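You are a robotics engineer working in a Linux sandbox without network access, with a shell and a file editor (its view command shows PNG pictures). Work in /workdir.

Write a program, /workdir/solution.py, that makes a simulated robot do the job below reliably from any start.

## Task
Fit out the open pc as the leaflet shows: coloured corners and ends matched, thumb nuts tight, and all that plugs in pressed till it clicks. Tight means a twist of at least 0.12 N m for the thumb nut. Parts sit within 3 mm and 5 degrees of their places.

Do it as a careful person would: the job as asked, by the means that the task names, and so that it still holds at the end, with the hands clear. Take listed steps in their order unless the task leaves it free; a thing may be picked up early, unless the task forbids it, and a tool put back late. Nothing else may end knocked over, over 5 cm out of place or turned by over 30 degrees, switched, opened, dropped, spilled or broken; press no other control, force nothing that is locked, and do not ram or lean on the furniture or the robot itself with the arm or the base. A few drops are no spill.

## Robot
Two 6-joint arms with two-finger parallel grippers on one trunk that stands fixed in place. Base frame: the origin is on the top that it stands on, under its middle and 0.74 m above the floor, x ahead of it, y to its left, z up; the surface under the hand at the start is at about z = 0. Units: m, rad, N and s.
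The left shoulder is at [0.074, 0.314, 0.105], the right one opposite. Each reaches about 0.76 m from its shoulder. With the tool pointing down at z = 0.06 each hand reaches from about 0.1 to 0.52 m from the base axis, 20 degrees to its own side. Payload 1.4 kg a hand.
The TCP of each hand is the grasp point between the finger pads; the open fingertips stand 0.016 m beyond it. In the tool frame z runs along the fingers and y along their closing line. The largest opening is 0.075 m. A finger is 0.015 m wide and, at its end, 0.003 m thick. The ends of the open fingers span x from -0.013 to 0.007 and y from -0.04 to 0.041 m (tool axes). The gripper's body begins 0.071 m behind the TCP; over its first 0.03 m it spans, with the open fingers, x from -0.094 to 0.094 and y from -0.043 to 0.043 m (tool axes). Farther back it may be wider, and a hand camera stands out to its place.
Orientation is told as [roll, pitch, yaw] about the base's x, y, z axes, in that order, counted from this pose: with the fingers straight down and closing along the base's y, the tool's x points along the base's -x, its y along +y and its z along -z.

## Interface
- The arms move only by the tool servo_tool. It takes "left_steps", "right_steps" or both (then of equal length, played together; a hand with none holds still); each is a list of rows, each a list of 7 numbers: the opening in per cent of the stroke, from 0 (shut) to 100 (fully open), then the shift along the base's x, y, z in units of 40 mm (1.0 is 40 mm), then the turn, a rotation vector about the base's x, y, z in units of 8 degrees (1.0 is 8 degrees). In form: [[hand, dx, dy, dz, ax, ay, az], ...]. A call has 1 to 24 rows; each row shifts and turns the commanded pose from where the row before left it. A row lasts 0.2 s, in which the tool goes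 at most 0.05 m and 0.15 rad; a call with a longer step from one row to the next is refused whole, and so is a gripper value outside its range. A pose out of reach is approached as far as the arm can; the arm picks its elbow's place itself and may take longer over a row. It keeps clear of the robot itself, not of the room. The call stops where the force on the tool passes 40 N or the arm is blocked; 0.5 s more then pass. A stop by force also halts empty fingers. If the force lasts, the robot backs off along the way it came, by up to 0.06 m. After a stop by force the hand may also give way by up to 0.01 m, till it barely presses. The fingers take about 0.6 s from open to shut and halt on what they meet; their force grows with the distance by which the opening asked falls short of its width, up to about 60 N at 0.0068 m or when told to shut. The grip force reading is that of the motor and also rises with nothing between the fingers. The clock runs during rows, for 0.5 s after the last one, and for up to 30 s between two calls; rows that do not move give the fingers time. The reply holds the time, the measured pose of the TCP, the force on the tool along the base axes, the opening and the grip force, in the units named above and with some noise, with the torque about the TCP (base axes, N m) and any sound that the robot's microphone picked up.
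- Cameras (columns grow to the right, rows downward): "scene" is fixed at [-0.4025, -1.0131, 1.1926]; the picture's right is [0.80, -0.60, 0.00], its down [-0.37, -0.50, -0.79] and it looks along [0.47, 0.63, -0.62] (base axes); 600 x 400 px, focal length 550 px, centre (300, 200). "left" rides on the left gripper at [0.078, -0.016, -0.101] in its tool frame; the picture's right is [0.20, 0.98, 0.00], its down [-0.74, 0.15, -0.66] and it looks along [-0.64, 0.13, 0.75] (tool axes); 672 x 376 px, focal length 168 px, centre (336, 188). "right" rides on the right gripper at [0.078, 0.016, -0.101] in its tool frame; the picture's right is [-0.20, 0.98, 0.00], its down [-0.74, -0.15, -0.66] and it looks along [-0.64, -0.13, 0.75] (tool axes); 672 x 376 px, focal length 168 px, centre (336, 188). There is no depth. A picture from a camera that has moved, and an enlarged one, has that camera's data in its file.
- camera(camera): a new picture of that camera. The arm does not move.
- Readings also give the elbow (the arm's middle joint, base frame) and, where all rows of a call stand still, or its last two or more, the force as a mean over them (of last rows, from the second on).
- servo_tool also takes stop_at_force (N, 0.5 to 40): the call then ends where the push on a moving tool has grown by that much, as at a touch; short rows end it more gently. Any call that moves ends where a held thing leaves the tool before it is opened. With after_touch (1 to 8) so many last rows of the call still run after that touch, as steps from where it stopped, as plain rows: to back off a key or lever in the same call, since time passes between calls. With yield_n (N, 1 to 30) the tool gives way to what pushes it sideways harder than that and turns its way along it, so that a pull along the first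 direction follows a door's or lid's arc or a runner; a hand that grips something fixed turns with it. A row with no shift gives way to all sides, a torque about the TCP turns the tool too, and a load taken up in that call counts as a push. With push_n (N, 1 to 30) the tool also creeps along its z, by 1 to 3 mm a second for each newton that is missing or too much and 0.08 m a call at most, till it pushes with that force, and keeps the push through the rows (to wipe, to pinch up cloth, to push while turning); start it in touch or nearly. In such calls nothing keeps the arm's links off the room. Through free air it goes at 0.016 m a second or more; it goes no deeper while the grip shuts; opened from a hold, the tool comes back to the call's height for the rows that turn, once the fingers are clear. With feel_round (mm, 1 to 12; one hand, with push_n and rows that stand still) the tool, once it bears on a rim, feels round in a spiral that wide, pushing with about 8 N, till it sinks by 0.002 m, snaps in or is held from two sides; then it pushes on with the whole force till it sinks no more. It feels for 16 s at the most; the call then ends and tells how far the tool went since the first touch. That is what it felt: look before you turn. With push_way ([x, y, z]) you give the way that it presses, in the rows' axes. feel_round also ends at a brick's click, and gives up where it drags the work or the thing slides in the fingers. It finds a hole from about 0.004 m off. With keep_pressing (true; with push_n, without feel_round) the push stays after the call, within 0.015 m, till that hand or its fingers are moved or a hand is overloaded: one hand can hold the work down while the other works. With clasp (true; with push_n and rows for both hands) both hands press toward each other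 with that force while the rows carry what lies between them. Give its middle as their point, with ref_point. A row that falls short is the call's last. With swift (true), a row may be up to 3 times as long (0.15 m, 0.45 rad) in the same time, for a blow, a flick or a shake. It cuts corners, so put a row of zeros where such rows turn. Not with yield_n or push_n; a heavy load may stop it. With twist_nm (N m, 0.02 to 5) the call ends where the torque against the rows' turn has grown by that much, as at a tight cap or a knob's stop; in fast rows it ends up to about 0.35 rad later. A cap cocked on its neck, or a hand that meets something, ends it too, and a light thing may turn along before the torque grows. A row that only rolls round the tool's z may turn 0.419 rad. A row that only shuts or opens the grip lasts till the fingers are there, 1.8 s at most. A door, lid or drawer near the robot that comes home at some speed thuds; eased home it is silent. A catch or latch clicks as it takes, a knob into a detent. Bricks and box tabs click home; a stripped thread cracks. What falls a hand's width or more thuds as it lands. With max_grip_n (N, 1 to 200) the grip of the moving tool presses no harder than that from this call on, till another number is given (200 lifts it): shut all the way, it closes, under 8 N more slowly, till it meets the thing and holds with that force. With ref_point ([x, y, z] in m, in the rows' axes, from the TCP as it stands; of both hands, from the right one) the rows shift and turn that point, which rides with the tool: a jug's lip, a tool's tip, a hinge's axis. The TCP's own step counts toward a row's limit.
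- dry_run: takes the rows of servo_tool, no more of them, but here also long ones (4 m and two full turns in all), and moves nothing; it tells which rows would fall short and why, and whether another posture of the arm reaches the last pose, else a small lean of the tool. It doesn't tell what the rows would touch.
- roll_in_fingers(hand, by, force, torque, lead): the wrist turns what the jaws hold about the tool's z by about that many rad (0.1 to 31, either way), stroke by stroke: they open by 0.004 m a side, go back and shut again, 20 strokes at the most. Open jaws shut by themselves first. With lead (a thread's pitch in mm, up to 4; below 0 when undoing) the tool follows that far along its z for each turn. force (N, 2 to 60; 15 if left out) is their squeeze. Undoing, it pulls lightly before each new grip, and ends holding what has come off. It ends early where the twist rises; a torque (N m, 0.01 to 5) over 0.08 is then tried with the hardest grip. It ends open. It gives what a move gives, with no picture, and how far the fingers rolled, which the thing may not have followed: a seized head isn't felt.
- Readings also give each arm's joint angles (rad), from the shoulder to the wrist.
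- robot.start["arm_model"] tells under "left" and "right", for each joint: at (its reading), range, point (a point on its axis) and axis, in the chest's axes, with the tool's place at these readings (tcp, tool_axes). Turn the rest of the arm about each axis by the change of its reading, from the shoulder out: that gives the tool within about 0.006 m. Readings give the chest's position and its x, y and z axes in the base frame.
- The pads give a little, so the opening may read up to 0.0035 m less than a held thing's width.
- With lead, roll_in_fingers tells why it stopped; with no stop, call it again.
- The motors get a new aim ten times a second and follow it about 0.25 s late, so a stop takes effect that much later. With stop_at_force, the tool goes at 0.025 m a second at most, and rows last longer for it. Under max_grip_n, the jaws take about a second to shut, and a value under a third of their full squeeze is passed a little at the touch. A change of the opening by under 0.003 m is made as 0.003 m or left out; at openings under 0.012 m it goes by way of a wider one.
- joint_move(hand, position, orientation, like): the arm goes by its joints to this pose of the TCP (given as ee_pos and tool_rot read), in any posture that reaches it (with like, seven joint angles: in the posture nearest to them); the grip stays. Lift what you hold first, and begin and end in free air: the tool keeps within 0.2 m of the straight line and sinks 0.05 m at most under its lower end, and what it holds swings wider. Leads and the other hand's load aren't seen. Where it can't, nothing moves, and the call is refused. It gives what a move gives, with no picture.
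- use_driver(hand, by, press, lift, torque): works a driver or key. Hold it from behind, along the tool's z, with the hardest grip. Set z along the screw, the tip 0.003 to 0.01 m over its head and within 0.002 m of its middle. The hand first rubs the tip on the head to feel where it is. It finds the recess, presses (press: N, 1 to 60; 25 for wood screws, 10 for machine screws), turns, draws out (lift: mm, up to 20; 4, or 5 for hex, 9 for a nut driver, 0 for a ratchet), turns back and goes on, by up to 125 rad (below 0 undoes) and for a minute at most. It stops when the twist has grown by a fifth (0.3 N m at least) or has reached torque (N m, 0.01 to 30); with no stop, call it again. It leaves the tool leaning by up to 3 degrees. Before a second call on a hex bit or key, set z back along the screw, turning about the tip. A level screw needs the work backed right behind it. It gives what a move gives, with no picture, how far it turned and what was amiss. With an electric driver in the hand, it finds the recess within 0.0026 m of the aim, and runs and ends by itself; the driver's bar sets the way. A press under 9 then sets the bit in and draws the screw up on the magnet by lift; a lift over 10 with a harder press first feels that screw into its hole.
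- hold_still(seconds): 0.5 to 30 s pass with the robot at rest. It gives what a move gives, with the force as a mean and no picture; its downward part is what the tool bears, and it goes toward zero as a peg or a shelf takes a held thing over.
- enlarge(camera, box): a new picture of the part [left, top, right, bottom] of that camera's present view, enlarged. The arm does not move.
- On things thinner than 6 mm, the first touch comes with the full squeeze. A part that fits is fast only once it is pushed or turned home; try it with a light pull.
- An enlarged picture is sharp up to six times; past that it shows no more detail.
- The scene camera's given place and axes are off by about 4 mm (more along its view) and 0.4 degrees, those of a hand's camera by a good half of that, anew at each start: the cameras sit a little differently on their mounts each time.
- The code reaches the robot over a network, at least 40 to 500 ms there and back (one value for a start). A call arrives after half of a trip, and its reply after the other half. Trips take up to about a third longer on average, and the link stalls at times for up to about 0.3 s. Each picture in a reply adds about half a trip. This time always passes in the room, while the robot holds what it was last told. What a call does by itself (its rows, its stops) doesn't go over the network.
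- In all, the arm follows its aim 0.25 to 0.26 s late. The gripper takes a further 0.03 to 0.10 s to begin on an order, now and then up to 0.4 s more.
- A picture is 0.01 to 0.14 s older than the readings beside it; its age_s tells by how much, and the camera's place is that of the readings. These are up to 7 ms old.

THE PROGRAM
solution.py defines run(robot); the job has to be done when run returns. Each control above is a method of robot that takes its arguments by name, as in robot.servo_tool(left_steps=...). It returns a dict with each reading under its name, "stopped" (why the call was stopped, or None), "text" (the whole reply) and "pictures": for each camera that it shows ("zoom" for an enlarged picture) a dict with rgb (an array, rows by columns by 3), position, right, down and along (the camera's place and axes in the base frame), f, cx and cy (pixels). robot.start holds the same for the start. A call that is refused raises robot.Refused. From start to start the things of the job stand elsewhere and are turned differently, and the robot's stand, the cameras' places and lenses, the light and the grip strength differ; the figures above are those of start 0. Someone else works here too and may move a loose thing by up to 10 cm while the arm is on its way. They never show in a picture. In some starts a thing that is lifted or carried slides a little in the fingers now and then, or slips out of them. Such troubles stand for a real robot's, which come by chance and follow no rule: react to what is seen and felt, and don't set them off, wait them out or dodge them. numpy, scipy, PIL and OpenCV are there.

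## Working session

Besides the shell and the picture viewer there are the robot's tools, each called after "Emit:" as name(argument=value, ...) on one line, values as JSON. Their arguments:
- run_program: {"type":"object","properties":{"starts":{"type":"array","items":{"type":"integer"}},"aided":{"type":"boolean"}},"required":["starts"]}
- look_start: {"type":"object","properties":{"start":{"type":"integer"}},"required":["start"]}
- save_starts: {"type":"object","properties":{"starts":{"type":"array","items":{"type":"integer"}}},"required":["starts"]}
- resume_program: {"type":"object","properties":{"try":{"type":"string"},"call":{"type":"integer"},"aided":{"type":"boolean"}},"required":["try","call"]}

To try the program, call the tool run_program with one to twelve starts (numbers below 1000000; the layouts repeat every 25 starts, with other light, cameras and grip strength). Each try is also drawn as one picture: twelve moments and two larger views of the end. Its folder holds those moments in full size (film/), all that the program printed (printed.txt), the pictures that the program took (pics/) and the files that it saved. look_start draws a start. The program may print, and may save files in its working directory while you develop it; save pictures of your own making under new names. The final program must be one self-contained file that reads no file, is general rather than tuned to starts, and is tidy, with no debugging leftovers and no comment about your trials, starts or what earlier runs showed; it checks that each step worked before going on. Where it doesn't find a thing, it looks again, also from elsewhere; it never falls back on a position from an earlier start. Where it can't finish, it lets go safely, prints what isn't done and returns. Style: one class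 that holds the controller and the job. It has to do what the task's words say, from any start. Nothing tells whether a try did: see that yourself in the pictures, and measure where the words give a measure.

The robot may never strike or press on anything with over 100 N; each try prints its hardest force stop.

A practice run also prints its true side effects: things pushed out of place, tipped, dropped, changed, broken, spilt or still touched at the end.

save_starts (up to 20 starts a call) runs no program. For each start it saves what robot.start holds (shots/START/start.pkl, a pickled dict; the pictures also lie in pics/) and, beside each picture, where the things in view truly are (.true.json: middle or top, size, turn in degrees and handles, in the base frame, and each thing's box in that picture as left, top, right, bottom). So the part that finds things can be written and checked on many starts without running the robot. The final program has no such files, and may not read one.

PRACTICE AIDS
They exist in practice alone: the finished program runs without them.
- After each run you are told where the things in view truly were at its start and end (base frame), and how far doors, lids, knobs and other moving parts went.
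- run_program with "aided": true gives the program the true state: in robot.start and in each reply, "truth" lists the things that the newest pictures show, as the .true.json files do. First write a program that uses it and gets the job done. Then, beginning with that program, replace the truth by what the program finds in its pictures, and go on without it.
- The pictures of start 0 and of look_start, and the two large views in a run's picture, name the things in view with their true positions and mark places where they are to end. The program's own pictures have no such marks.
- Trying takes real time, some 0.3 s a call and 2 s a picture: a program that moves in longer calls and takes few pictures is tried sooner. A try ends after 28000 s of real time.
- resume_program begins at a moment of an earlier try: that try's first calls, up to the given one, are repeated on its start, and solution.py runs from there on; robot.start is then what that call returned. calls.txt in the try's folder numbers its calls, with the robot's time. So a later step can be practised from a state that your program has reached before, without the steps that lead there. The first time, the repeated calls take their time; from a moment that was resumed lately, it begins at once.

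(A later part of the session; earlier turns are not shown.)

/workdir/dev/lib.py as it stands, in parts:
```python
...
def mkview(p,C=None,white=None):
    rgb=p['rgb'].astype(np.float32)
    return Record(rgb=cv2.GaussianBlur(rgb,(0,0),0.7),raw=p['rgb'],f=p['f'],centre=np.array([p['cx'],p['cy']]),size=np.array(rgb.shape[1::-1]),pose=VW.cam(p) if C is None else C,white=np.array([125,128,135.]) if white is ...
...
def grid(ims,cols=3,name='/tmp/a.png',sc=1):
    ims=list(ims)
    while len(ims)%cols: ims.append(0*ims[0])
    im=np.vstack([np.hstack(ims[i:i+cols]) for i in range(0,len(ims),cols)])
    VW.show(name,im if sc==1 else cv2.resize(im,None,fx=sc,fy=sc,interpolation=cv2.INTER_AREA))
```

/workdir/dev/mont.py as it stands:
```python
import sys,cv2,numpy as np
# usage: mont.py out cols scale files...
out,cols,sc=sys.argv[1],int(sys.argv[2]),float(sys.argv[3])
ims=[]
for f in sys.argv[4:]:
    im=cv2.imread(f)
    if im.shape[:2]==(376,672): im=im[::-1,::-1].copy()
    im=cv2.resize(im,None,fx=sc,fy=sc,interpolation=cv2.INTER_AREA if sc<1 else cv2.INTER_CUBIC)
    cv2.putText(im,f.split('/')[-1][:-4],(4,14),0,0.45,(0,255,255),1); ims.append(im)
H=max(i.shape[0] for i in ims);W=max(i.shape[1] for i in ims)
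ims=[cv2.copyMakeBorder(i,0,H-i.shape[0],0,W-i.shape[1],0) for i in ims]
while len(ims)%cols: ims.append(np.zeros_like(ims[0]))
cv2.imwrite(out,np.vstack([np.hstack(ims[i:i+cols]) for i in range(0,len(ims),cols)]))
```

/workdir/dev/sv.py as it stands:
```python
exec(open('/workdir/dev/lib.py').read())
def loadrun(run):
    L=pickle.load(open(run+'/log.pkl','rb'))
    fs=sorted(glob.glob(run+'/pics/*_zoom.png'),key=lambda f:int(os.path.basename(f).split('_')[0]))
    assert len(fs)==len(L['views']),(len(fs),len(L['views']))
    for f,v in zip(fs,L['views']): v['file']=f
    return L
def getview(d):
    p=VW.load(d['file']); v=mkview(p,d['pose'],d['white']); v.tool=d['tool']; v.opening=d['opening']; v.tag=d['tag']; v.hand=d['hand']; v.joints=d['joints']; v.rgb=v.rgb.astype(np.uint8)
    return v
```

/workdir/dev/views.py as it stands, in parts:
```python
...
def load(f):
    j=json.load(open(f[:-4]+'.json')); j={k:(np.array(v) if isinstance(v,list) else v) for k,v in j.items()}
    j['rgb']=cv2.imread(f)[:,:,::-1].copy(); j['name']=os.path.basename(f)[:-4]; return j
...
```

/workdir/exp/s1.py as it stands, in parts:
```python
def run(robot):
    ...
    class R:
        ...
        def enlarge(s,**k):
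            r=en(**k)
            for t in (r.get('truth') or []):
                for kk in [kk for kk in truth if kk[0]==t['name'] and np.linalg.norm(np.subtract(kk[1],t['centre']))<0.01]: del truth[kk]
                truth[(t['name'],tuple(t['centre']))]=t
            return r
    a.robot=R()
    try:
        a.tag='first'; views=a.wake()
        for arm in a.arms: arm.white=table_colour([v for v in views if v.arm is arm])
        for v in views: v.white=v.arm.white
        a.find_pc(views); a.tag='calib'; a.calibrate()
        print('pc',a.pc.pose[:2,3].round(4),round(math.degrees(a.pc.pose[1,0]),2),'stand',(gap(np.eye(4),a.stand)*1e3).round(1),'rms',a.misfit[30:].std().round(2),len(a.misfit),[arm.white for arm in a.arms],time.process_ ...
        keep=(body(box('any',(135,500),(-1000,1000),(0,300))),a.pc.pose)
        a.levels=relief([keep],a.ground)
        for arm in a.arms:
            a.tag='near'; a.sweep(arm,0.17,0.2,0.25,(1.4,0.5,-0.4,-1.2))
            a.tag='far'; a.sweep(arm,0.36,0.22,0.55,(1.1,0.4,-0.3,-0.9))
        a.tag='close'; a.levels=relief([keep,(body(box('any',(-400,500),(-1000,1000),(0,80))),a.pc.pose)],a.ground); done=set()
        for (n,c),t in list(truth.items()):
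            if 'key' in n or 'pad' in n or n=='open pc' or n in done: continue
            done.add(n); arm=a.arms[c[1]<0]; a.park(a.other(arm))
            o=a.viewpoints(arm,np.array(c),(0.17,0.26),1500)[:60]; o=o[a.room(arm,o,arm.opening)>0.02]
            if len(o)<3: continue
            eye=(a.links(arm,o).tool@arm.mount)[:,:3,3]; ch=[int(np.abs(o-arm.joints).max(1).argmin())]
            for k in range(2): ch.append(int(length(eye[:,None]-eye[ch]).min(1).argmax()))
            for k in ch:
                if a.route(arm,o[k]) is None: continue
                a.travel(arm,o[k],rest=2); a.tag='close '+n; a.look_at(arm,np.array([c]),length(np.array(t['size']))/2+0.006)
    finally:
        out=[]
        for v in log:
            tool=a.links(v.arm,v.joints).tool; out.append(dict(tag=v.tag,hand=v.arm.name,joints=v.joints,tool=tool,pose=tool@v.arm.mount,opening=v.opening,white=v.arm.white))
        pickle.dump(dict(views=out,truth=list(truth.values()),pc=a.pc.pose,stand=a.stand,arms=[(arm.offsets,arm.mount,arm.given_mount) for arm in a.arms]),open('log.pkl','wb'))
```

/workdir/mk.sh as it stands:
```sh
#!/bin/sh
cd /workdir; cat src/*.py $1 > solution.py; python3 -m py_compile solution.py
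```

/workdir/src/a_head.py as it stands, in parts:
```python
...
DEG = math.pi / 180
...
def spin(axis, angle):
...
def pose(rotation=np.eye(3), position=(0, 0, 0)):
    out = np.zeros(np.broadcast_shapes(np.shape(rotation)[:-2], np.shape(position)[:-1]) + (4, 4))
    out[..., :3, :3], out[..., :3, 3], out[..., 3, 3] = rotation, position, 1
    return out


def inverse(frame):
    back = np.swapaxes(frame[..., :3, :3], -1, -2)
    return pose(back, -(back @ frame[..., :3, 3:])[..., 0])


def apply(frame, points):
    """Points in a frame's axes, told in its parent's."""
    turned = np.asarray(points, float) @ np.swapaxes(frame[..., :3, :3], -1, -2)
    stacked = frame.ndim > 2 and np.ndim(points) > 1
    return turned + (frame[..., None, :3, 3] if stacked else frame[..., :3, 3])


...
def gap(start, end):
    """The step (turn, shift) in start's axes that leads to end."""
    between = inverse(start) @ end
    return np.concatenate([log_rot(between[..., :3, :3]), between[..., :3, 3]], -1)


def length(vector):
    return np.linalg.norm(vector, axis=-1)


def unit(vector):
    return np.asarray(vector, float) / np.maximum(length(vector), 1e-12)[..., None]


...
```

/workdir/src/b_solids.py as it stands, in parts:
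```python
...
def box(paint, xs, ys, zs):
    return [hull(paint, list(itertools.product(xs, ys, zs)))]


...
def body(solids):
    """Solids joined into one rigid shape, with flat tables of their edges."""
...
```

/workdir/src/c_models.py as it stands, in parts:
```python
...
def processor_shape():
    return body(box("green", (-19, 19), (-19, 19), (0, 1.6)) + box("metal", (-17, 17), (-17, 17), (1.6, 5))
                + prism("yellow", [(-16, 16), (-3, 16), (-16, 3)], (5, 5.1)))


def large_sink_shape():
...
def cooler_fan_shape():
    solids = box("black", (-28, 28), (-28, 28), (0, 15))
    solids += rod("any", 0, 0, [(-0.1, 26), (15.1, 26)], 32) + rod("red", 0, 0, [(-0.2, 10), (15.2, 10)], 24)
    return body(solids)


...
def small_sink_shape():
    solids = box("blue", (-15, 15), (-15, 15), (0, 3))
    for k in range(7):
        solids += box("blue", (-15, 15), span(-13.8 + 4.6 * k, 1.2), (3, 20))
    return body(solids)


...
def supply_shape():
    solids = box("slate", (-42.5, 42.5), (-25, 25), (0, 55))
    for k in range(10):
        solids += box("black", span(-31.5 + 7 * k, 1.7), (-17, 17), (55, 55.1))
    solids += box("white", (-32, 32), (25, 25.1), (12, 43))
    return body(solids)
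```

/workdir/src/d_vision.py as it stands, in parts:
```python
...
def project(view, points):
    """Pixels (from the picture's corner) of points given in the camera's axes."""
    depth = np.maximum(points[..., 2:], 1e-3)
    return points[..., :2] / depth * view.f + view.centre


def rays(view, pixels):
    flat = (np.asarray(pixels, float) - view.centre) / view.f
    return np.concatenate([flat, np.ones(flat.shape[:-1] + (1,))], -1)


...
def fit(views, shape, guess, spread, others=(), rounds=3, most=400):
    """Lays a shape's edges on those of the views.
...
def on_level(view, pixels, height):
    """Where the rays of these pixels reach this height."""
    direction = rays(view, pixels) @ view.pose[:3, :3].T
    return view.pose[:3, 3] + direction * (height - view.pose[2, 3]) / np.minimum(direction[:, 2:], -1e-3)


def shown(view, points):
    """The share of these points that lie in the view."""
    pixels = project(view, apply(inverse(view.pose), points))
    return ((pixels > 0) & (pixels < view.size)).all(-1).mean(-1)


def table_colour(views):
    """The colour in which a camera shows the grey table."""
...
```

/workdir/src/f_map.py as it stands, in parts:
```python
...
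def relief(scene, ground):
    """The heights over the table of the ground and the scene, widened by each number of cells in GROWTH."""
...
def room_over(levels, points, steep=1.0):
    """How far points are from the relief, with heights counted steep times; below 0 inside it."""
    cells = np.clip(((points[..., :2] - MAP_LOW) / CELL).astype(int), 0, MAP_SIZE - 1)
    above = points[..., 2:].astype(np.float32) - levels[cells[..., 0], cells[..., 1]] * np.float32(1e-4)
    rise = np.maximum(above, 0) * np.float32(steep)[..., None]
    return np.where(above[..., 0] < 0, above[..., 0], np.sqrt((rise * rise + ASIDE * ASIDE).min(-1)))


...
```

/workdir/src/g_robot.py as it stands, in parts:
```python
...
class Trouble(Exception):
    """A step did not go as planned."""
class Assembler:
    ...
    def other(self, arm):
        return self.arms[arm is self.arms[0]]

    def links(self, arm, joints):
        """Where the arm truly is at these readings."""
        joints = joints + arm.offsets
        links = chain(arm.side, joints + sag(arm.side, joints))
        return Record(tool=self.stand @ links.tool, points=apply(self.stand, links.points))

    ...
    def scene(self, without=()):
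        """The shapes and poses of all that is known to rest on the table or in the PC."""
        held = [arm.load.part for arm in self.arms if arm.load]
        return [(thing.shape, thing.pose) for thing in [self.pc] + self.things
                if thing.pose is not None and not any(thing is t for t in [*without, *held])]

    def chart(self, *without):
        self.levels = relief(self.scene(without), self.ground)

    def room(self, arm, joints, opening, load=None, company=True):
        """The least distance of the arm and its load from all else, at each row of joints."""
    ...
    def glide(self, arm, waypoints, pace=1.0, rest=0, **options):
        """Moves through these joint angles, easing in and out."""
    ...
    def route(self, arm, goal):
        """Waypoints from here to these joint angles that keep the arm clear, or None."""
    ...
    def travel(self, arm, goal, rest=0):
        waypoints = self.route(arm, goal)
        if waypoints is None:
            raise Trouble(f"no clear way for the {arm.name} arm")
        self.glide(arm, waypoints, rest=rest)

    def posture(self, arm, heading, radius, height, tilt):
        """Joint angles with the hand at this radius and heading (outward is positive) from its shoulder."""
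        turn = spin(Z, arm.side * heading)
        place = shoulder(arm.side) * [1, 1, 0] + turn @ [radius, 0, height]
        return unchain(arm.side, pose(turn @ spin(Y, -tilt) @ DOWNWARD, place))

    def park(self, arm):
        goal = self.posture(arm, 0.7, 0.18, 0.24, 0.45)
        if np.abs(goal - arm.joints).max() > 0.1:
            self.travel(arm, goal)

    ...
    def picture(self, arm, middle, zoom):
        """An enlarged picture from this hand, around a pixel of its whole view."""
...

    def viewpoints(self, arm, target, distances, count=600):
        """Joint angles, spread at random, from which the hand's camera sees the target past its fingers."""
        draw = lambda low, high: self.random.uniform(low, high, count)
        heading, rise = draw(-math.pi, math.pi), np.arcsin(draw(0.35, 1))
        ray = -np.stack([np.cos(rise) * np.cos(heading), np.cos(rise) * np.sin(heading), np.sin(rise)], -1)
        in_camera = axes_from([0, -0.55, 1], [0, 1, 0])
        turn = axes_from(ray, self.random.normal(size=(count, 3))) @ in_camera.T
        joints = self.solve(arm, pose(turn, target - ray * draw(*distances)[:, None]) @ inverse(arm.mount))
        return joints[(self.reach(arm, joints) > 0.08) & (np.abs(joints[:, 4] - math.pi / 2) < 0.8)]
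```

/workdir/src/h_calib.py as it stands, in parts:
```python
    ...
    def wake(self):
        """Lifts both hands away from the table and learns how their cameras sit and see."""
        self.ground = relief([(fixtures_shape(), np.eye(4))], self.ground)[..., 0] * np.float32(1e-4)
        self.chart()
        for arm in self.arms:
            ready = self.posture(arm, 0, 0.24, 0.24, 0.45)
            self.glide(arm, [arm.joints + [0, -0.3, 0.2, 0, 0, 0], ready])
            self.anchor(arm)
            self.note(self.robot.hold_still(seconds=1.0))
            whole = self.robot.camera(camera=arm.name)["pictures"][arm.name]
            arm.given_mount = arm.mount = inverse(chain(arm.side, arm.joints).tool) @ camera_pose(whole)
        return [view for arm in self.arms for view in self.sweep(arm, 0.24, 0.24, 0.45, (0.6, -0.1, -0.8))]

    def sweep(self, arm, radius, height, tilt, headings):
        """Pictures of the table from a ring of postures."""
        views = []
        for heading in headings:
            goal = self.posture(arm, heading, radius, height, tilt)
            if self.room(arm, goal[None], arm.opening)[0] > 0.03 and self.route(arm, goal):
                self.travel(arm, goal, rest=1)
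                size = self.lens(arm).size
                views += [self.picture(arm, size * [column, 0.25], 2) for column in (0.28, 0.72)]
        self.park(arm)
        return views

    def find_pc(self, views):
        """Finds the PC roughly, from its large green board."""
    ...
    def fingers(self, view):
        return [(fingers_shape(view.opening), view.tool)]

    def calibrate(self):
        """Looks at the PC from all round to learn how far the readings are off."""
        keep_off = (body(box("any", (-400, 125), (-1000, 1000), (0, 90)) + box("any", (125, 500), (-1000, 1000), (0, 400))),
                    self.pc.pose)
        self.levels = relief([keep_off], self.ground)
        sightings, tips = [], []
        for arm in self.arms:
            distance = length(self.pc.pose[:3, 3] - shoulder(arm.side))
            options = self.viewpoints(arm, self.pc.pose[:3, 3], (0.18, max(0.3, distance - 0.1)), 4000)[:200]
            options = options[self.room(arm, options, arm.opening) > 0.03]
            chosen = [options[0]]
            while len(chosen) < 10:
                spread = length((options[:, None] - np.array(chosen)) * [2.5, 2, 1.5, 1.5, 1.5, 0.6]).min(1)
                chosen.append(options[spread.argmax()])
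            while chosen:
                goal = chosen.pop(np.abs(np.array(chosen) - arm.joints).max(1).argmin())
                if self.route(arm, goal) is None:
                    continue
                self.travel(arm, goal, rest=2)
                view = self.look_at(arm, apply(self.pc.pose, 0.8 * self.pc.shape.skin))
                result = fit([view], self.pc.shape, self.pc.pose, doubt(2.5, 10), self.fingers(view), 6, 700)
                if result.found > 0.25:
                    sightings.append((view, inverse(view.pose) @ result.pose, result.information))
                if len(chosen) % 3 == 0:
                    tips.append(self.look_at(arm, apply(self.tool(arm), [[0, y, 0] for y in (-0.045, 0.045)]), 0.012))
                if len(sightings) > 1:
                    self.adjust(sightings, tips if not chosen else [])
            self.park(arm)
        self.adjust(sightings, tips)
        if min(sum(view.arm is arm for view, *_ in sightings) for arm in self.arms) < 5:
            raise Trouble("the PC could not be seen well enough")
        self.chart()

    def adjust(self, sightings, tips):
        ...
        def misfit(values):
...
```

View /tmp/a.png

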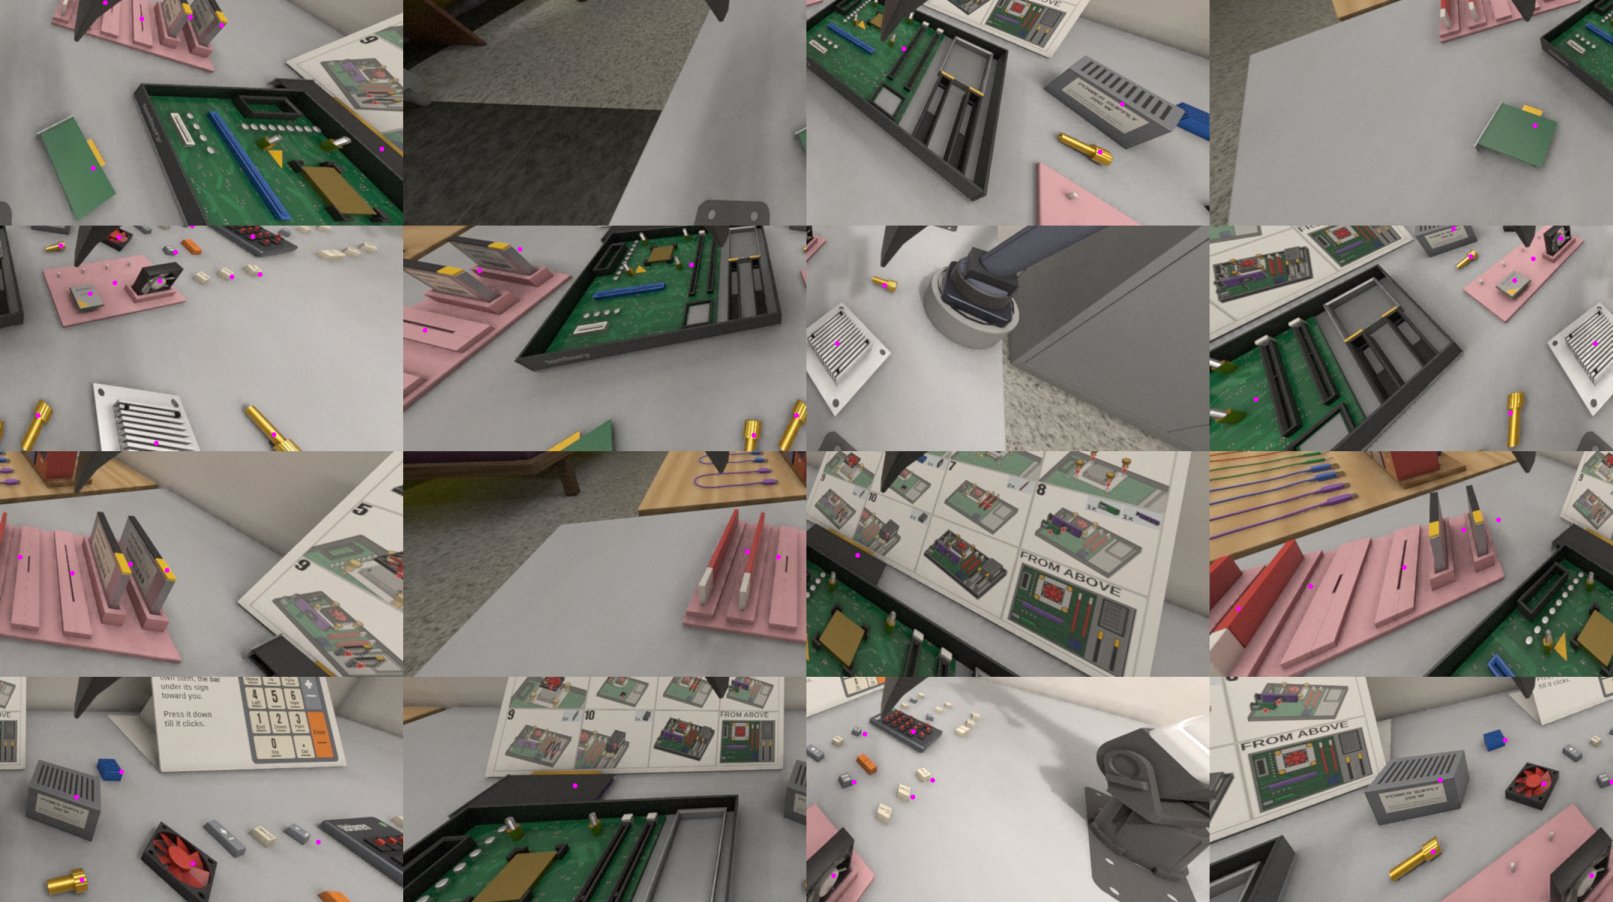

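View /tmp/b.png

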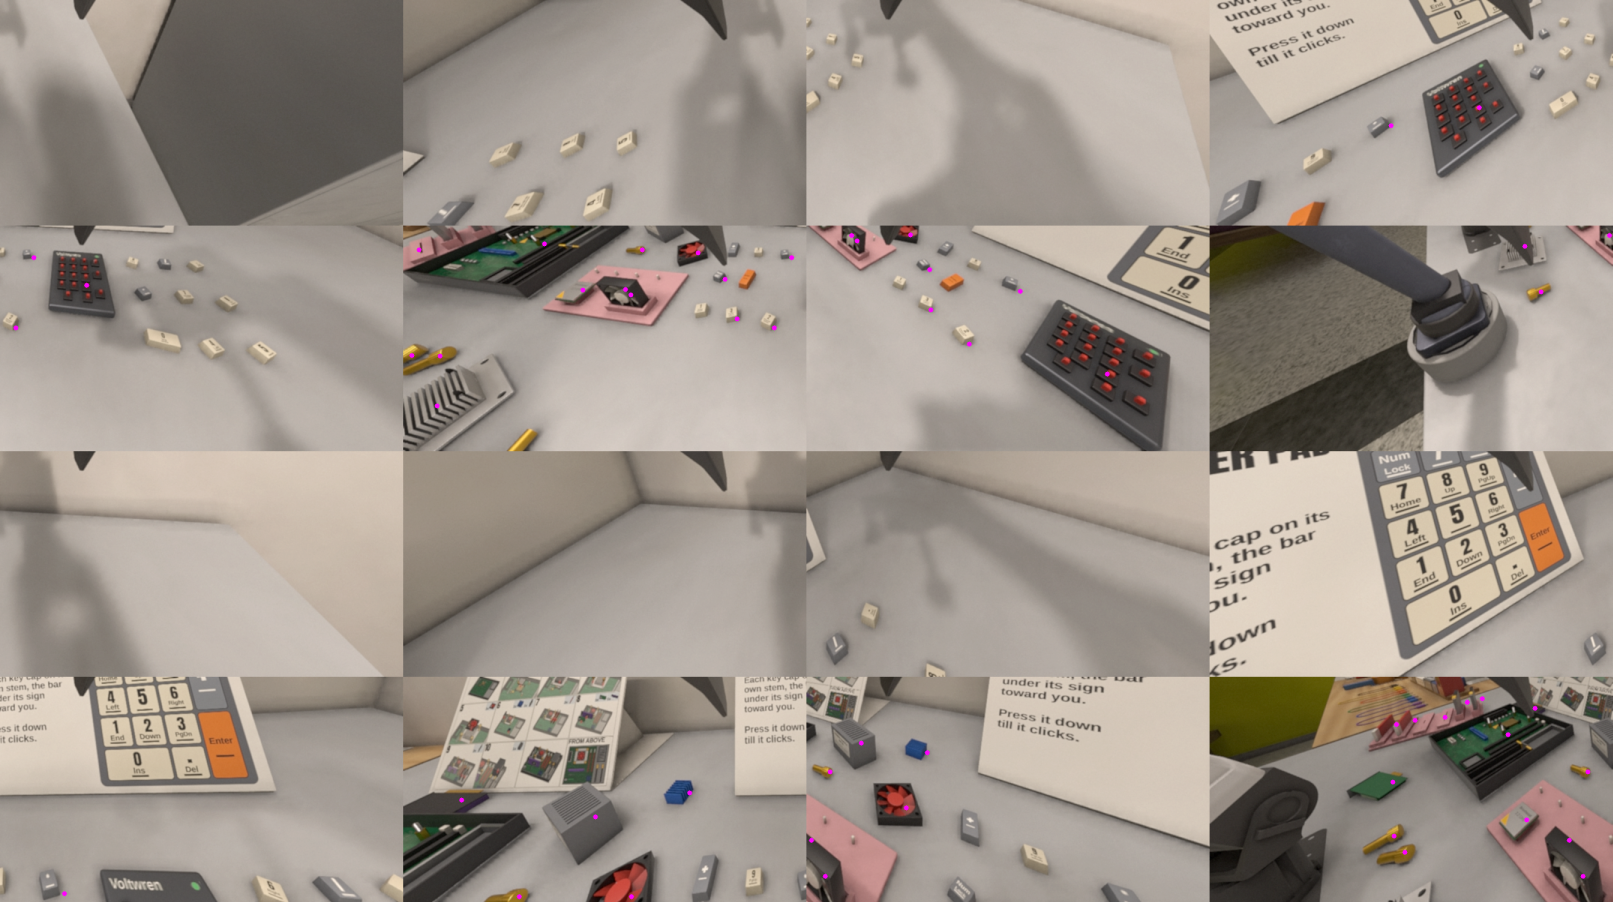

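```bash
cd /workdir && cat > /tmp/t2.py <<'EOF'
exec(open('/workdir/dev/sv.py').read())
L=loadrun('/workdir/runs/012_start14')
for t in L['truth']:
    if 'key' not in t['name']: print(t)
W=L['pc']@inverse(pose(np.eye(3),[.368,.370,0]))
T={t['name']:t for t in L['truth']}
for n,sh,dy in (('large heat sink',large_sink_shape(),90),('processor',processor_shape(),90),('red cooler fan',cooler_fan_shape(),90),('small heat sink',small_sink_shape(),90),('power supply',supply_shape(),90)):
    t=T[n]; M=W@pose(spin(Z,(t['yaw']+dy)*DEG),t['centre'])@pose(np.eye(3),-sh.middle)
    for i,d in enumerate(L['views']):
        p=VW.load(d['file']); v=mkview(p,d['pose'],d['white']) 
        if shown(v,apply(M,sh.skin))<.9: continue
        r=fit([v],sh,M,np.diag(np.r_[[.01,.01,3*DEG],[.008,.008,.002]]**2),rounds=5)
        if r.found>.3: print(n,i,d['tag'],d['hand'],round(r.found,2),r.count,(r.pose[:3,3]-M[:3,3])*1e3,gap(M,r.pose)[:3]/DEG)
EOF
python3 /tmp/t2.py
```

```text
{'name': 'open pc', 'centre': [0.368, 0.37, 0.02], 'size': [0.286, 0.22, 0.04], 'yaw': -90.0, 'tilt': 0, 'foot_top_z': [0.0, 0.04]}
{'name': 'number pad', 'centre': [0.366, -0.29, 0.008], 'size': [0.094, 0.13, 0.016], 'yaw': -90.0, 'tilt': 0, 'foot_top_z': [0.0, 0.016]}
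{'name': 'white case fan', 'centre': [0.27, 0.026, 0.036], 'size': [0.056, 0.056, 0.015], 'yaw': -89.0, 'tilt': 90, 'foot_top_z': [0.008, 0.064]}
{'name': 'pegged foam holder', 'centre': [0.295, 0.076, 0.01], 'size': [0.2, 0.1, 0.02], 'yaw': -89.0, 'tilt': 0, 'foot_top_z': [0.0, 0.02]}
{'name': 'processor', 'centre': [0.273, 0.132, 0.023], 'size': [0.038, 0.038, 0.005], 'yaw': -89.0, 'tilt': 0, 'foot_top_z': [0.02, 0.025]}
{'name': 'large heat sink', 'centre': [0.122, 0.136, 0.018], 'size': [0.09, 0.09, 0.035], 'yaw': -18.0, 'tilt': 0, 'foot_top_z': [0.0, 0.035]}
{'name': 'power supply', 'centre': [0.473, 0.12, 0.028], 'size': [0.05, 0.085, 0.055], 'yaw': -24.0, 'tilt': 0, 'foot_top_z': [0.0, 0.055]}
{'name': 'thumb nut', 'centre': [0.109, 0.015, 0.008], 'size': [0.017, 0.017, 0.038], 'yaw': 2.0, 'tilt': 83, 'foot_top_z': [-0.003, 0.018]}
{'name': 'thumb nut', 'centre': [0.158, 0.235, 0.008], 'size': [0.017, 0.017, 0.038], 'yaw': 56.0, 'tilt': 83, 'foot_top_z': [-0.006, 0.021]}
{'name': 'thumb nut', 'centre': [0.396, 0.136, 0.008], 'size': [0.017, 0.017, 0.038], 'yaw': 92.0, 'tilt': 83, 'foot_top_z': [-0.003, 0.018]}
{'name': 'thumb nut', 'centre': [0.151, 0.277, 0.008], 'size': [0.017, 0.017, 0.038], 'yaw': -119.0, 'tilt': 83, 'foot_top_z': [-0.006, 0.021]}
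{'name': 'red cooler fan', 'centre': [0.405, 0.004, 0.008], 'size': [0.056, 0.056, 0.015], 'yaw': 33.0, 'tilt': 0, 'foot_top_z': [0.0, 0.015]}
{'name': 'small heat sink', 'centre': [0.534, 0.017, 0.01], 'size': [0.03, 0.03, 0.02], 'yaw': -4.0, 'tilt': 0, 'foot_top_z': [0.0, 0.02]}
{'name': 'memory module', 'centre': [0.198, 0.72, 0.029], 'size': [0.132, 0.007, 0.036], 'yaw': -111.0, 'tilt': 0, 'foot_top_z': [0.011, 0.047]}
{'name': 'memory module', 'centre': [0.239, 0.704, 0.029], 'size': [0.132, 0.007, 0.036], 'yaw': -111.0, 'tilt': 0, 'foot_top_z': [0.011, 0.047]}
{'name': 'graphics card', 'centre': [0.511, 0.473, 0.008], 'size': [0.133, 0.018, 0.065], 'yaw': -90.0, 'tilt': 90, 'foot_top_z': [-0.001, 0.018]}
{'name': 'network card', 'centre': [0.161, 0.433, 0.006], 'size': [0.076, 0.018, 0.057], 'yaw': -65.0, 'tilt': 90, 'foot_top_z': [-0.006, 0.018]}
{'name': 'disk drive', 'centre': [0.373, 0.652, 0.046], 'size': [0.1, 0.01, 0.075], 'yaw': -111.0, 'tilt': 0, 'foot_top_z': [0.009, 0.083]}
{'name': 'disk drive', 'centre': [0.416, 0.635, 0.046], 'size': [0.1, 0.01, 0.075], 'yaw': -111.0, 'tilt': 0, 'foot_top_z': [0.009, 0.083]}
{'name': 'slotted foam holder', 'centre': [0.308, 0.677, 0.014], 'size': [0.16, 0.27, 0.028], 'yaw': -111.0, 'tilt': 0, 'foot_top_z': [0.0, 0.028]}
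large heat sink 11 first right 0.44 400 [10.66 -2.7  -0.75] [-0.01  0.02  0.12]
large heat sink 46 near left 0.48 400 [-4.04 -6.26  0.45] [ 0.06  0.13 -0.2 ]
large heat sink 81 close large heat sink left 0.54 400 [12.71 -9.52  2.41] [-0.35 -0.03  0.19]
large heat sink 82 close large heat sink left 0.38 400 [-14.73  -1.71   2.04] [-0.18  0.19  0.04]
large heat sink 83 close large heat sink left 0.88 400 [ 2.52 -7.42  1.6 ] [-0.21  0.07 -0.26]
processor 5 first left 0.37 52 [ 5.71 -3.88 -0.62] [-0.36 -0.08 -1.07]
processor 11 first right 0.43 16 [ 0.29 -2.49 -0.  ] [-0.08 -0.01  0.74]
processor 16 calib left 0.36 29 [1.27 3.79 0.24] [-0.42 -0.04 -0.65]
processor 26 calib right 0.34 54 [-0.45 -0.57  0.62] [ 0.07  0.   -0.68]
processor 32 calib right 0.5 103 [-0.84 -1.1   0.1 ] [ 0.19 -0.12 -0.82]
processor 38 calib right 0.42 83 [-0.74 -0.4  -0.35] [ 0.43  0.08 -0.11]
processor 44 near left 0.35 42 [ 2.69 -3.4   0.85] [-0.29 -0.07 -1.68]
processor 47 near left 0.31 37 [ 4.01 -6.99 -0.32] [-0.19 -0.03 -1.75]
processor 61 near right 0.3 45 [ 0.85 -3.06  0.59] [0.22 0.06 1.6 ]
processor 71 far right 0.37 47 [-0.32 -1.34 -0.24] [0.16 0.08 0.49]
processor 75 close pegged foam holder left 0.49 109 [ 4.13 -3.09  1.01] [-0.42 -0.24 -1.17]
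processor 76 close pegged foam holder left 0.53 65 [ 4.25 -1.36  0.18] [ 0.15 -0.07  1.07]
processor 78 close processor left 0.31 274 [ 2.26 -2.78  0.33] [-0.35 -0.11 -0.4 ]
processor 79 close processor left 0.43 295 [ 2.78 -3.04  2.38] [ 0.26 -0.8   0.06]
processor 80 close processor left 0.47 244 [ 4.5  -3.51  1.2 ] [-0.36 -0.03 -0.45]
red cooler fan 2 first left 0.76 75 [ 3.83 -3.59 -2.01] [-0.16  0.01  0.48]
red cooler fan 4 first left 0.73 39 [ 7.54 -5.4  -0.65] [0.01 0.06 0.18]
red cooler fan 5 first left 0.74 40 [ 7.6  -5.59 -0.78] [0.01 0.07 0.31]
red cooler fan 9 first right 0.75 95 [ 3.42 -2.05 -1.57] [-0.14 -0.02  0.17]
red cooler fan 10 first right 0.73 45 [ 1.57 -1.45 -1.6 ] [-0.07 -0.07  0.49]
red cooler fan 11 first right 0.71 42 [ 1.58 -1.6  -1.66] [-0.06 -0.04  0.6 ]
red cooler fan 44 near left 0.57 33 [ 2.66 -7.06 -0.36] [ 0.03 -0.08  1.48]
red cooler fan 52 far left 0.78 116 [ 4.29 -1.38 -0.59] [-0.05  0.27  0.15]
red cooler fan 55 far left 0.75 84 [ 8.64 -5.02 -0.  ] [-0.15  0.32  0.68]
red cooler fan 61 near right 0.68 39 [ 2.93 -2.09 -0.61] [-0.25  0.01  0.38]
red cooler fan 70 far right 0.78 72 [ 0.97 -0.8  -1.67] [-0.24  0.03  0.47]
red cooler fan 75 close pegged foam holder left 0.69 76 [ 6.   -7.6  -0.08] [0.07 0.45 0.42]
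red cooler fan 76 close pegged foam holder left 0.65 63 [ 7.22 -2.79 -0.9 ] [0.09 0.27 0.64]
red cooler fan 77 close pegged foam holder left 0.67 97 [ 4.99 -4.26  1.18] [-0.05  0.34  0.99]
red cooler fan 93 close red cooler fan left 0.79 287 [ 6.71 -2.06  1.97] [-0.12  0.55  0.56]
red cooler fan 95 close red cooler fan left 0.8 240 [ 5.98 -2.89  1.8 ] [0.08 0.68 0.32]
small heat sink 52 far left 0.39 90 [ 6.53 -2.51 -0.59] [0.05 0.02 1.11]
small heat sink 69 far right 0.43 87 [ 3.78 -0.79 -1.15] [0.05 0.07 1.4 ]
small heat sink 87 close power supply left 0.5 201 [ 6.74 -5.26  1.34] [-0.16 -0.17  1.21]
small heat sink 88 close power supply left 0.43 225 [ 9.62 -0.69 -0.09] [-0.1  -0.03  0.86]
small heat sink 89 close power supply left 0.58 245 [ 6.44 -0.64  0.93] [-0.19  0.16  0.59]
power supply 2 first left 0.46 193 [ 4.65 -5.94 -2.75] [-0.25 -0.1  -0.43]
power supply 5 first left 0.36 159 [16.04 -3.91 -0.55] [0.11 0.33 0.63]
power supply 9 first right 0.67 97 [ 5.65  0.28 -1.69] [-0.23 -0.29 -0.89]
power supply 17 calib left 0.44 338 [ 3.87 -6.62 -4.12] [-0.22 -0.37  0.73]
power supply 27 calib right 0.61 380 [ 5.21  2.98 -3.59] [-0.48  1.43 -0.86]
power supply 42 near left 0.49 307 [ 9.83  4.14 -4.88] [-0.31 -0.19 -0.26]
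power supply 52 far left 0.57 292 [  4.26 -11.22  -3.95] [-0.23 -0.07 -0.14]
power supply 55 far left 0.51 369 [16.18  6.55 -2.84] [-0.39  0.79 -1.13]
power supply 69 far right 0.68 68 [ 3.77  1.16 -2.51] [-0.22 -0.44 -0.34]
power supply 70 far right 0.61 78 [ 3.94  1.24 -2.01] [-0.15 -0.32 -1.09]
power supply 76 close pegged foam holder left 0.43 114 [ 8.54 -0.45 -1.64] [-0.14  0.05 -1.36]
power supply 88 close power supply left 0.51 400 [11.04  3.84 -1.84] [-0.35  1.2  -0.93]
power supply 89 close power supply left 0.68 400 [ 5.69 -1.34 -8.53] [ 0.46  0.78 -0.08]
```

```bash
cd /workdir && cat > /tmp/t3.py <<'EOF'
import json,glob,numpy as np,cv2
ims=[]
S=420
for s in range(20):
    T={}
    for f in glob.glob(f'/workdir/shots/{s}/pics/*.true.json'):
        for t in json.load(open(f))['things']: T[(t['name'],tuple(t['centre']))]=t
    im=np.full((int(.75*S*.62),int(1.5*S*.62),3),255,np.uint8); k=S*.62
    P=lambda x,y:(int((.85-y)*k),int((.72-x)*k))
    for y in (-.3,.3): cv2.circle(im,P(.06,y),int(.045*k),(0,0,0),1); cv2.circle(im,P(.06,y),int(.47*k),(200,200,200),1)
    cv2.circle(im,P(0,0),int(.05*k),(0,0,0),1)
    for t in T.values():
        n=t['name']; c=t['centre']; a,b,h=t['size']
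        if t['tilt']>45:
            if 'nut' in n: a,b=.012,.038
            elif 'card' in n: b=h
            elif 'case' in n: b=h
        col=(160,160,160) if 'key' in n or 'pad' in n else (0,170,220) if 'nut' in n else (200,0,200) if 'graph' in n else (0,160,0) if 'netw' in n else (0,0,255) if 'mem' in n or 'red' in n else (255,0,0) if 'small' in n else (0,0,0)
        y=np.radians(t['yaw']); R=np.array([[np.cos(y),-np.sin(y)],[np.sin(y),np.cos(y)]])
        pts=np.array([P(*(np.array(c[:2])+R@[i*a/2,j*b/2])) for i,j in((1,1),(1,-1),(-1,-1),(-1,1))])
        cv2.polylines(im,[pts],True,col,1)
    cv2.putText(im,str(s),(3,14),0,.5,(0,0,0)); cv2.rectangle(im,(0,0),im.shape[1::-1],(0,0,0)); ims.append(im)
cv2.imwrite('/tmp/a.png',np.vstack([np.hstack(ims[i:i+4]) for i in range(0,20,4)]))
EOF
python3 /tmp/t3.py
```

```text
(no output)
```

View /tmp/a.png

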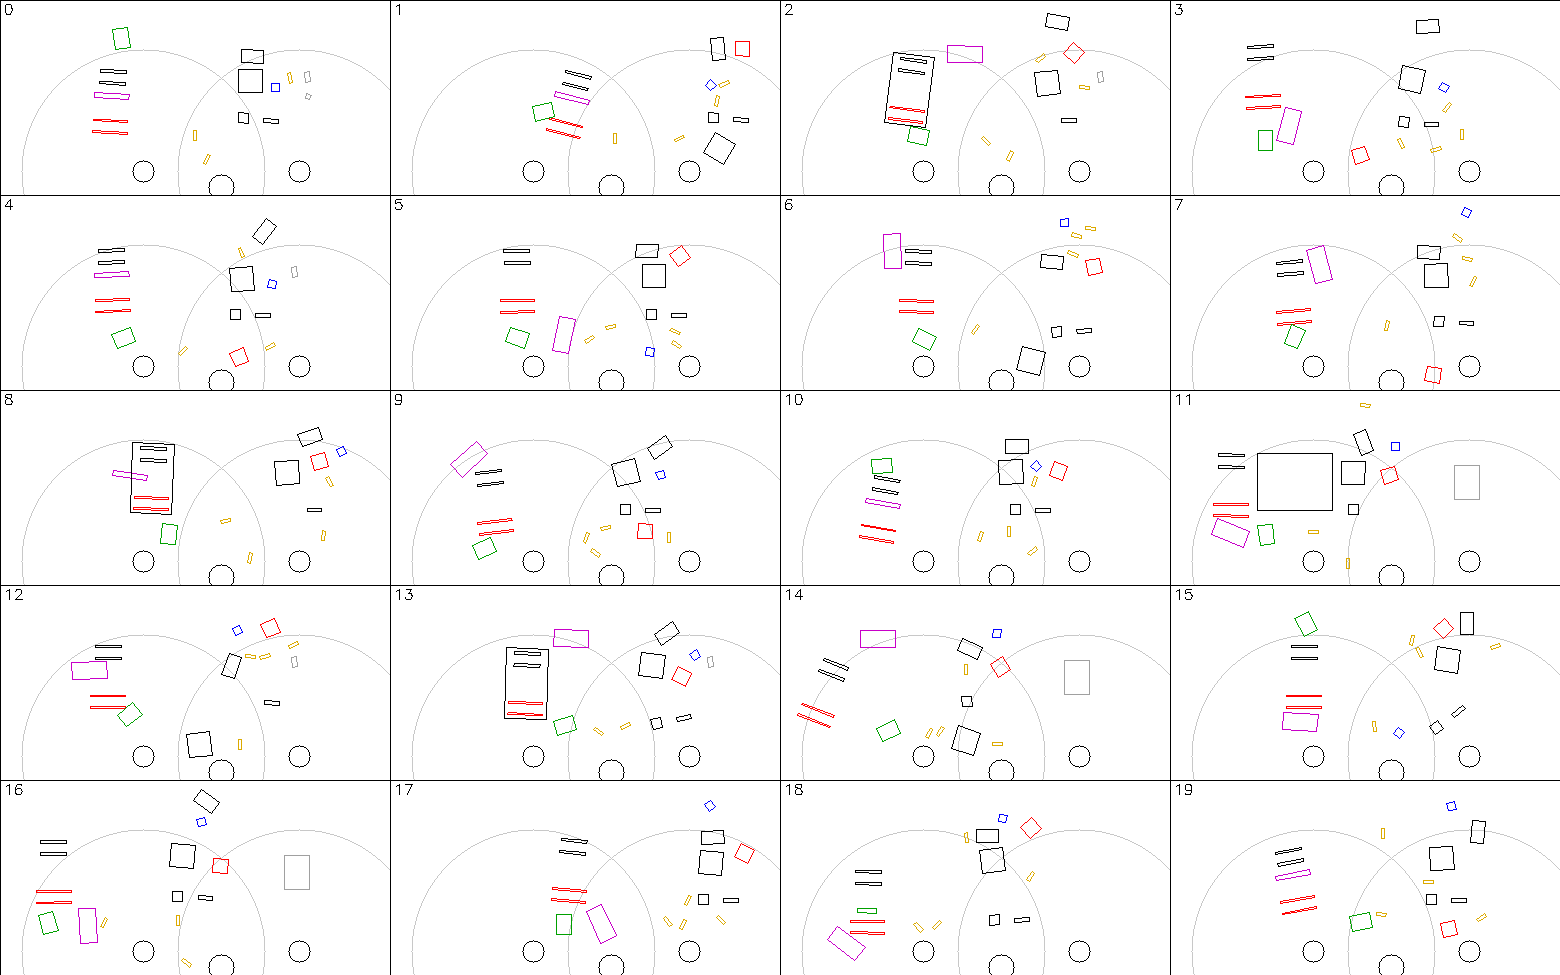

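```bash
cd /workdir && python3 dev/mont.py /tmp/a.png 3 0.9 shots/{1,3,8,11,14,18}/pics/*scene.png && cat > /tmp/t1.py <<'EOF'
exec(open('/workdir/dev/sv.py').read())
L=loadrun('/workdir/runs/012_start14')
grid([(255*(getview(L['views'][i]).raw/255.)**.8).astype(np.uint8)[::-1,::-1] for i in (0,1,2,3,4,5,9,10,11)],3,'/tmp/b.png',.75)
EOF
python3 /tmp/t1.py
```

```text
(no output)
```

View /tmp/a.png

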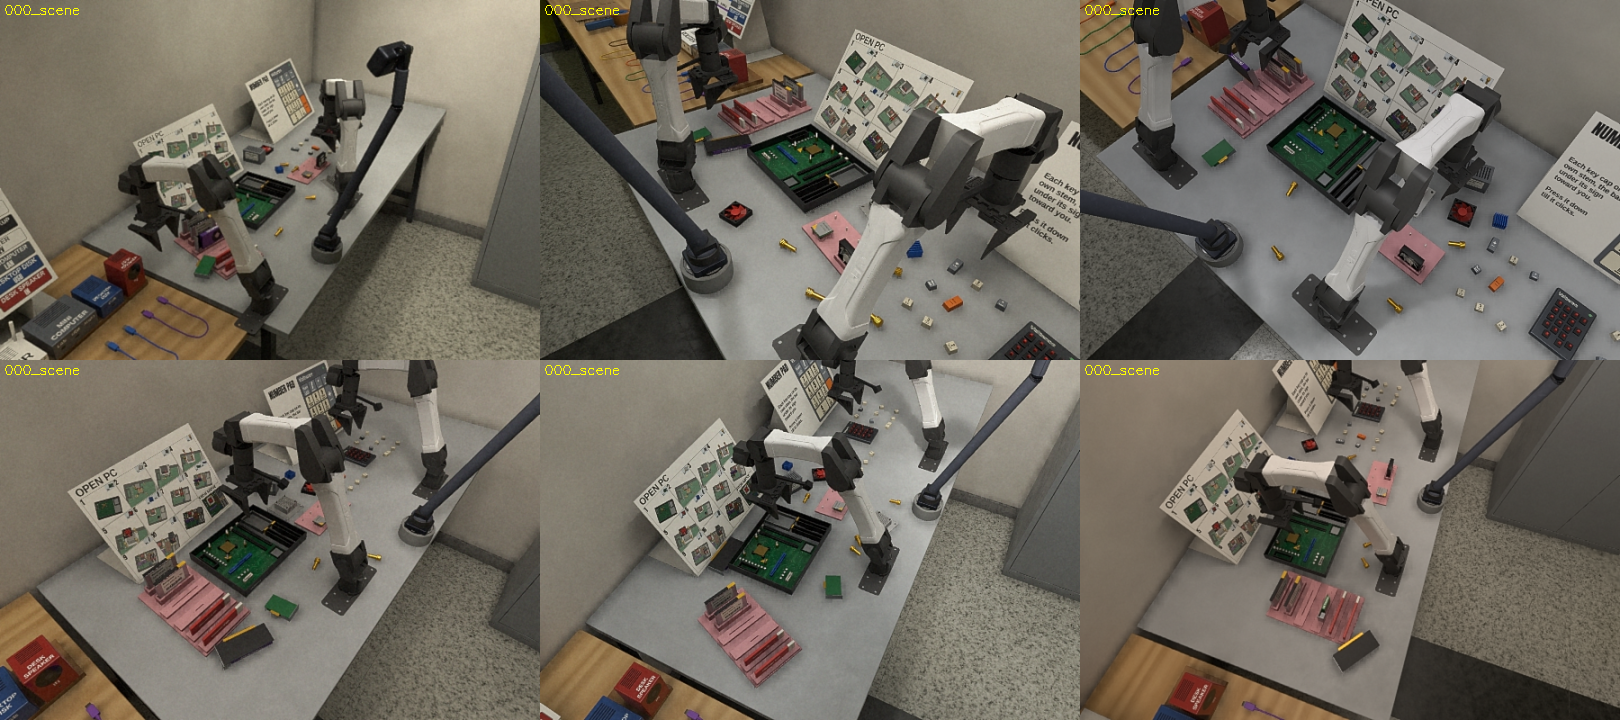

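```bash
cd /workdir && cat > /tmp/t4.py <<'EOF'
exec(open('/workdir/dev/sv.py').read())
def V(s): return mkview(VW.load(glob.glob(f'/workdir/shots/{s}/pics/*scene.png')[0]))
def go(s,o,BL,tops,extra=()):
    v=V(s); px=lambda p:(np.array(p,float)-o)/.9
    b=on_level(v,px(BL)[None],0)[0]; d=(rays(v,px(tops[0])[None])@v.pose[:3,:3].T)[0]; e=v.pose[:3,3]
    t=e+d*(b[1]-e[1])/d[1]
    print(s,b*1e3,t*1e3,[on_level(v,px(p)[None],t[2])[0]*1e3 for p in tops[1:]],[on_level(v,px(p)[None],0)[0]*1e3 for p in extra])
go(14,(540,360),(697,574),[(632,503),(723,418)])
go(11,(0,360),(135,583),[(68,491),(191,423)])
go(3,(540,0),(812,136),[(856,30),(972,81)])
go(18,(1080,360),(1241,565),[(1160,507),(1238,410)])
go(1,(0,0),(268,140),[(245,80),(295,58)],[(315,112)])
go(8,(1080,0),(1518,214),[(1597,112)])
EOF
python3 /tmp/t4.py
```

```text
14 [563.62 564.28   0.  ] [724.07 564.28 243.47] [array([710.55, 120.96, 243.47])] []
11 [528.23 653.68   0.  ] [694.62 653.68 242.36] [array([727.05, 210.83, 242.36])] []
3 [468.79 307.32   0.  ] [615.48 307.32 289.9 ] [array([613.29, -77.53, 289.9 ])] []
18 [552.2  458.57   0.  ] [707.09 458.57 271.38] [array([690.62,  47.61, 271.38])] []
1 [ 563.39 -574.38    0.  ] [ 680.52 -574.38  265.81] [array([ 633.28, -953.94,  265.81])] [array([ 514.87, -964.39,    0.  ])]
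8 [ 540.35 -482.66    0.  ] [ 679.03 -482.66  268.22] [] []
```

```bash
cd /workdir && python3 - <<'EOF'
import re
s=open('src/h_calib.py').read()
s=s.replace('''        return [view for arm in self.arms for view in self.sweep(arm, 0.24, 0.24, 0.45, (0.6, -0.1, -0.8))]

    def sweep(self, arm, radius, height, tilt, headings):
        """Pictures of the table from a ring of postures."""
        views = []
        for heading in headings:
            goal = self.posture(arm, heading, radius, height, tilt)
            if self.room(arm, goal[None], arm.opening)[0] > 0.03 and self.route(arm, goal):
                self.travel(arm, goal, rest=1)
                size = self.lens(arm).size
                views += [self.picture(arm, size * [column, 0.25], 2) for column in (0.28, 0.72)]
        self.park(arm)
        return views
''','''
    def sweep(self, arm, headings):
        """Pictures of the table from a ring of high postures; they also tell its colour."""
        views = []
        for heading in headings:
            self.travel(arm, self.posture(arm, heading, 0.24, 0.24, 0.45), rest=1)
            views += self.panorama(arm)
        self.park(arm)
        arm.white = table_colour(views)
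        return [Record(**{**vars(view), "white": arm.white}) for view in views]

    def panorama(self, arm):
        return [self.picture(arm, self.lens(arm).size * [column, 0.25], 2) for column in (0.28, 0.72)]

    def survey(self, places, stops):
        """Pictures that show these places on the table from several sides."""
        options = []
        for arm in self.arms:
            joints = self.viewpoints(arm, self.random.choice(places, 3000), (0.22, 0.42))[:250]
            options += [(arm, q) for q in joints[self.room(arm, joints, arm.opening, arm.load, False) > 0.03]]
        eyes = np.array([self.links(arm, joints).tool @ arm.mount for arm, joints in options])
        lens = self.lens(self.arms[0])
        local = apply(inverse(eyes), places)
        pixels = project(lens, local) / lens.size
        framed = (np.abs(pixels[..., 0] - 0.5) < 0.45) & (np.abs(pixels[..., 1] - 0.22) < 0.2)
        sight = eyes[:, None, :3, 3] - places
        worth = framed * np.minimum(1, 0.3 * unit(sight)[..., Z] / np.maximum(local[..., Z], 0.1))
        known = relief(self.scene(), 0 * self.ground)
        for share in (0.1, 0.2, 0.35, 0.5):
            worth *= room_over(known, places + share * sight) >= 0
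        need, chosen = np.ones(len(places)), []
        for _ in range(stops):
            best = int(np.argmax(worth @ need))
            chosen.append(options[best])
            need *= 1 - 0.7 * worth[best]
            worth *= np.minimum(1, length(eyes[:, :3, 3] - eyes[best, :3, 3]) / 0.12)[:, None]
        views = []
        for arm in self.arms:
            goals = [joints for owner, joints in chosen if owner is arm]
            if goals:
                self.park(self.other(arm))
                views += [view for _ in self.tour(arm, goals) for view in self.panorama(arm)]
        return views

    def tour(self, arm, goals):
        """Visits these joint angles, the nearest first, and pauses at each that can be reached."""
        while goals:
            waypoints = self.route(arm, goals.pop(np.abs(np.array(goals) - arm.joints).max(1).argmin()))
            if waypoints:
                self.glide(arm, waypoints, rest=2)
                yield
''')
s=s.replace('''            while chosen:
                goal = chosen.pop(np.abs(np.array(chosen) - arm.joints).max(1).argmin())
                if self.route(arm, goal) is None:
                    continue
                self.travel(arm, goal, rest=2)
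''','''            for _ in self.tour(arm, chosen):
''')
s=s.replace("(0.18, max(0.3, distance - 0.1)), 4000)[:200]","(0.18, max(0.3, distance - 0.1)))[:200]").replace("self.viewpoints(arm, self.pc.pose[:3, 3],","self.viewpoints(arm, np.tile(self.pc.pose[:3, 3], (4000, 1)),")
s=s.replace('''        keep_off = (body(box("any", (-400, 125), (-1000, 1000), (0, 90)) + box("any", (125, 500), (-1000, 1000), (0, 400))),
                    self.pc.pose)
        self.levels = relief([keep_off], self.ground)
''','''        unknown = box("any", (-400, 500), (-1500, 1500), (0, 90)) + box("any", (125, 500), (-1500, 1500), (0, 300))
        self.levels = relief([(body(unknown), self.pc.pose)], self.ground)
''').replace('''            raise Trouble("the PC could not be seen well enough")
        self.chart()
''','''            raise Trouble("the PC could not be seen well enough")
''')
open('src/h_calib.py','w').write(s)
s=open('src/g_robot.py').read()
s=s.replace('''    def viewpoints(self, arm, target, distances, count=600):
        """Joint angles, spread at random, from which the hand's camera sees the target past its fingers."""
''','''    def viewpoints(self, arm, targets, distances):
        """Joint angles, spread at random, from which the hand's camera sees a target past its fingers."""
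        count = len(targets)
''').replace("pose(turn, target - ray","pose(turn, targets - ray")
open('src/g_robot.py','w').write(s)
s=open('exp/s1.py').read()
a=s.index("        a.tag='first'"); b=s.index("        a.tag='close'")
s=s[:a]+'''        a.tag='first'; a.wake(); views=[v for arm in a.arms for v in a.sweep(arm,(0.6,-0.1,-0.8))]
        a.find_pc(views); a.tag='calib'; a.calibrate()
        print('pc',a.pc.pose[:2,3].round(4),round(math.degrees(a.pc.pose[1,0]),2),'stand',(gap(np.eye(4),a.stand)*1e3).round(1),'rms',a.misfit[30:].std().round(2),len(a.misfit))
        keep=(body(box('any',(125,500),(-1000,1000),(0,300))),a.pc.pose)
        P=np.array([(x,a.pc.pose[1,3]+y,0) for x in np.arange(0.02,0.7,0.03) for y in np.arange(-0.48,0.49,0.03)])
        l=apply(inverse(a.pc.pose),P); P=P[~((np.abs(l[:,0])<.11)&(np.abs(l[:,1])<.14))&~((l[:,0]>.19)&(np.abs(l[:,1])<.15))]
        a.tag='survey'; a.survey(P,12)
'''+s[b:]
s=s.replace("a.viewpoints(arm,np.array(c),(0.17,0.26),1500)[:60]","a.viewpoints(arm,np.tile(c,(5000,1)),(0.16,0.28))[:200]").replace("arm=a.arms[c[1]<0]; a.park(a.other(arm))","arm=a.arms[c[1]<0]; a.park(a.other(arm))").replace("for k in range(2): ch","for k in range(1): ch").replace("or n in done:","or n in done or ('nut' in n and c[0]<0.2):")
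s=s.replace("list(truth.items()):","sorted(truth.items(),key=lambda kv:kv[0][1][1]):")
open('exp/s1.py','w').write(s)
EOF
./mk.sh exp/s1.py
```

```text
(no output)
```

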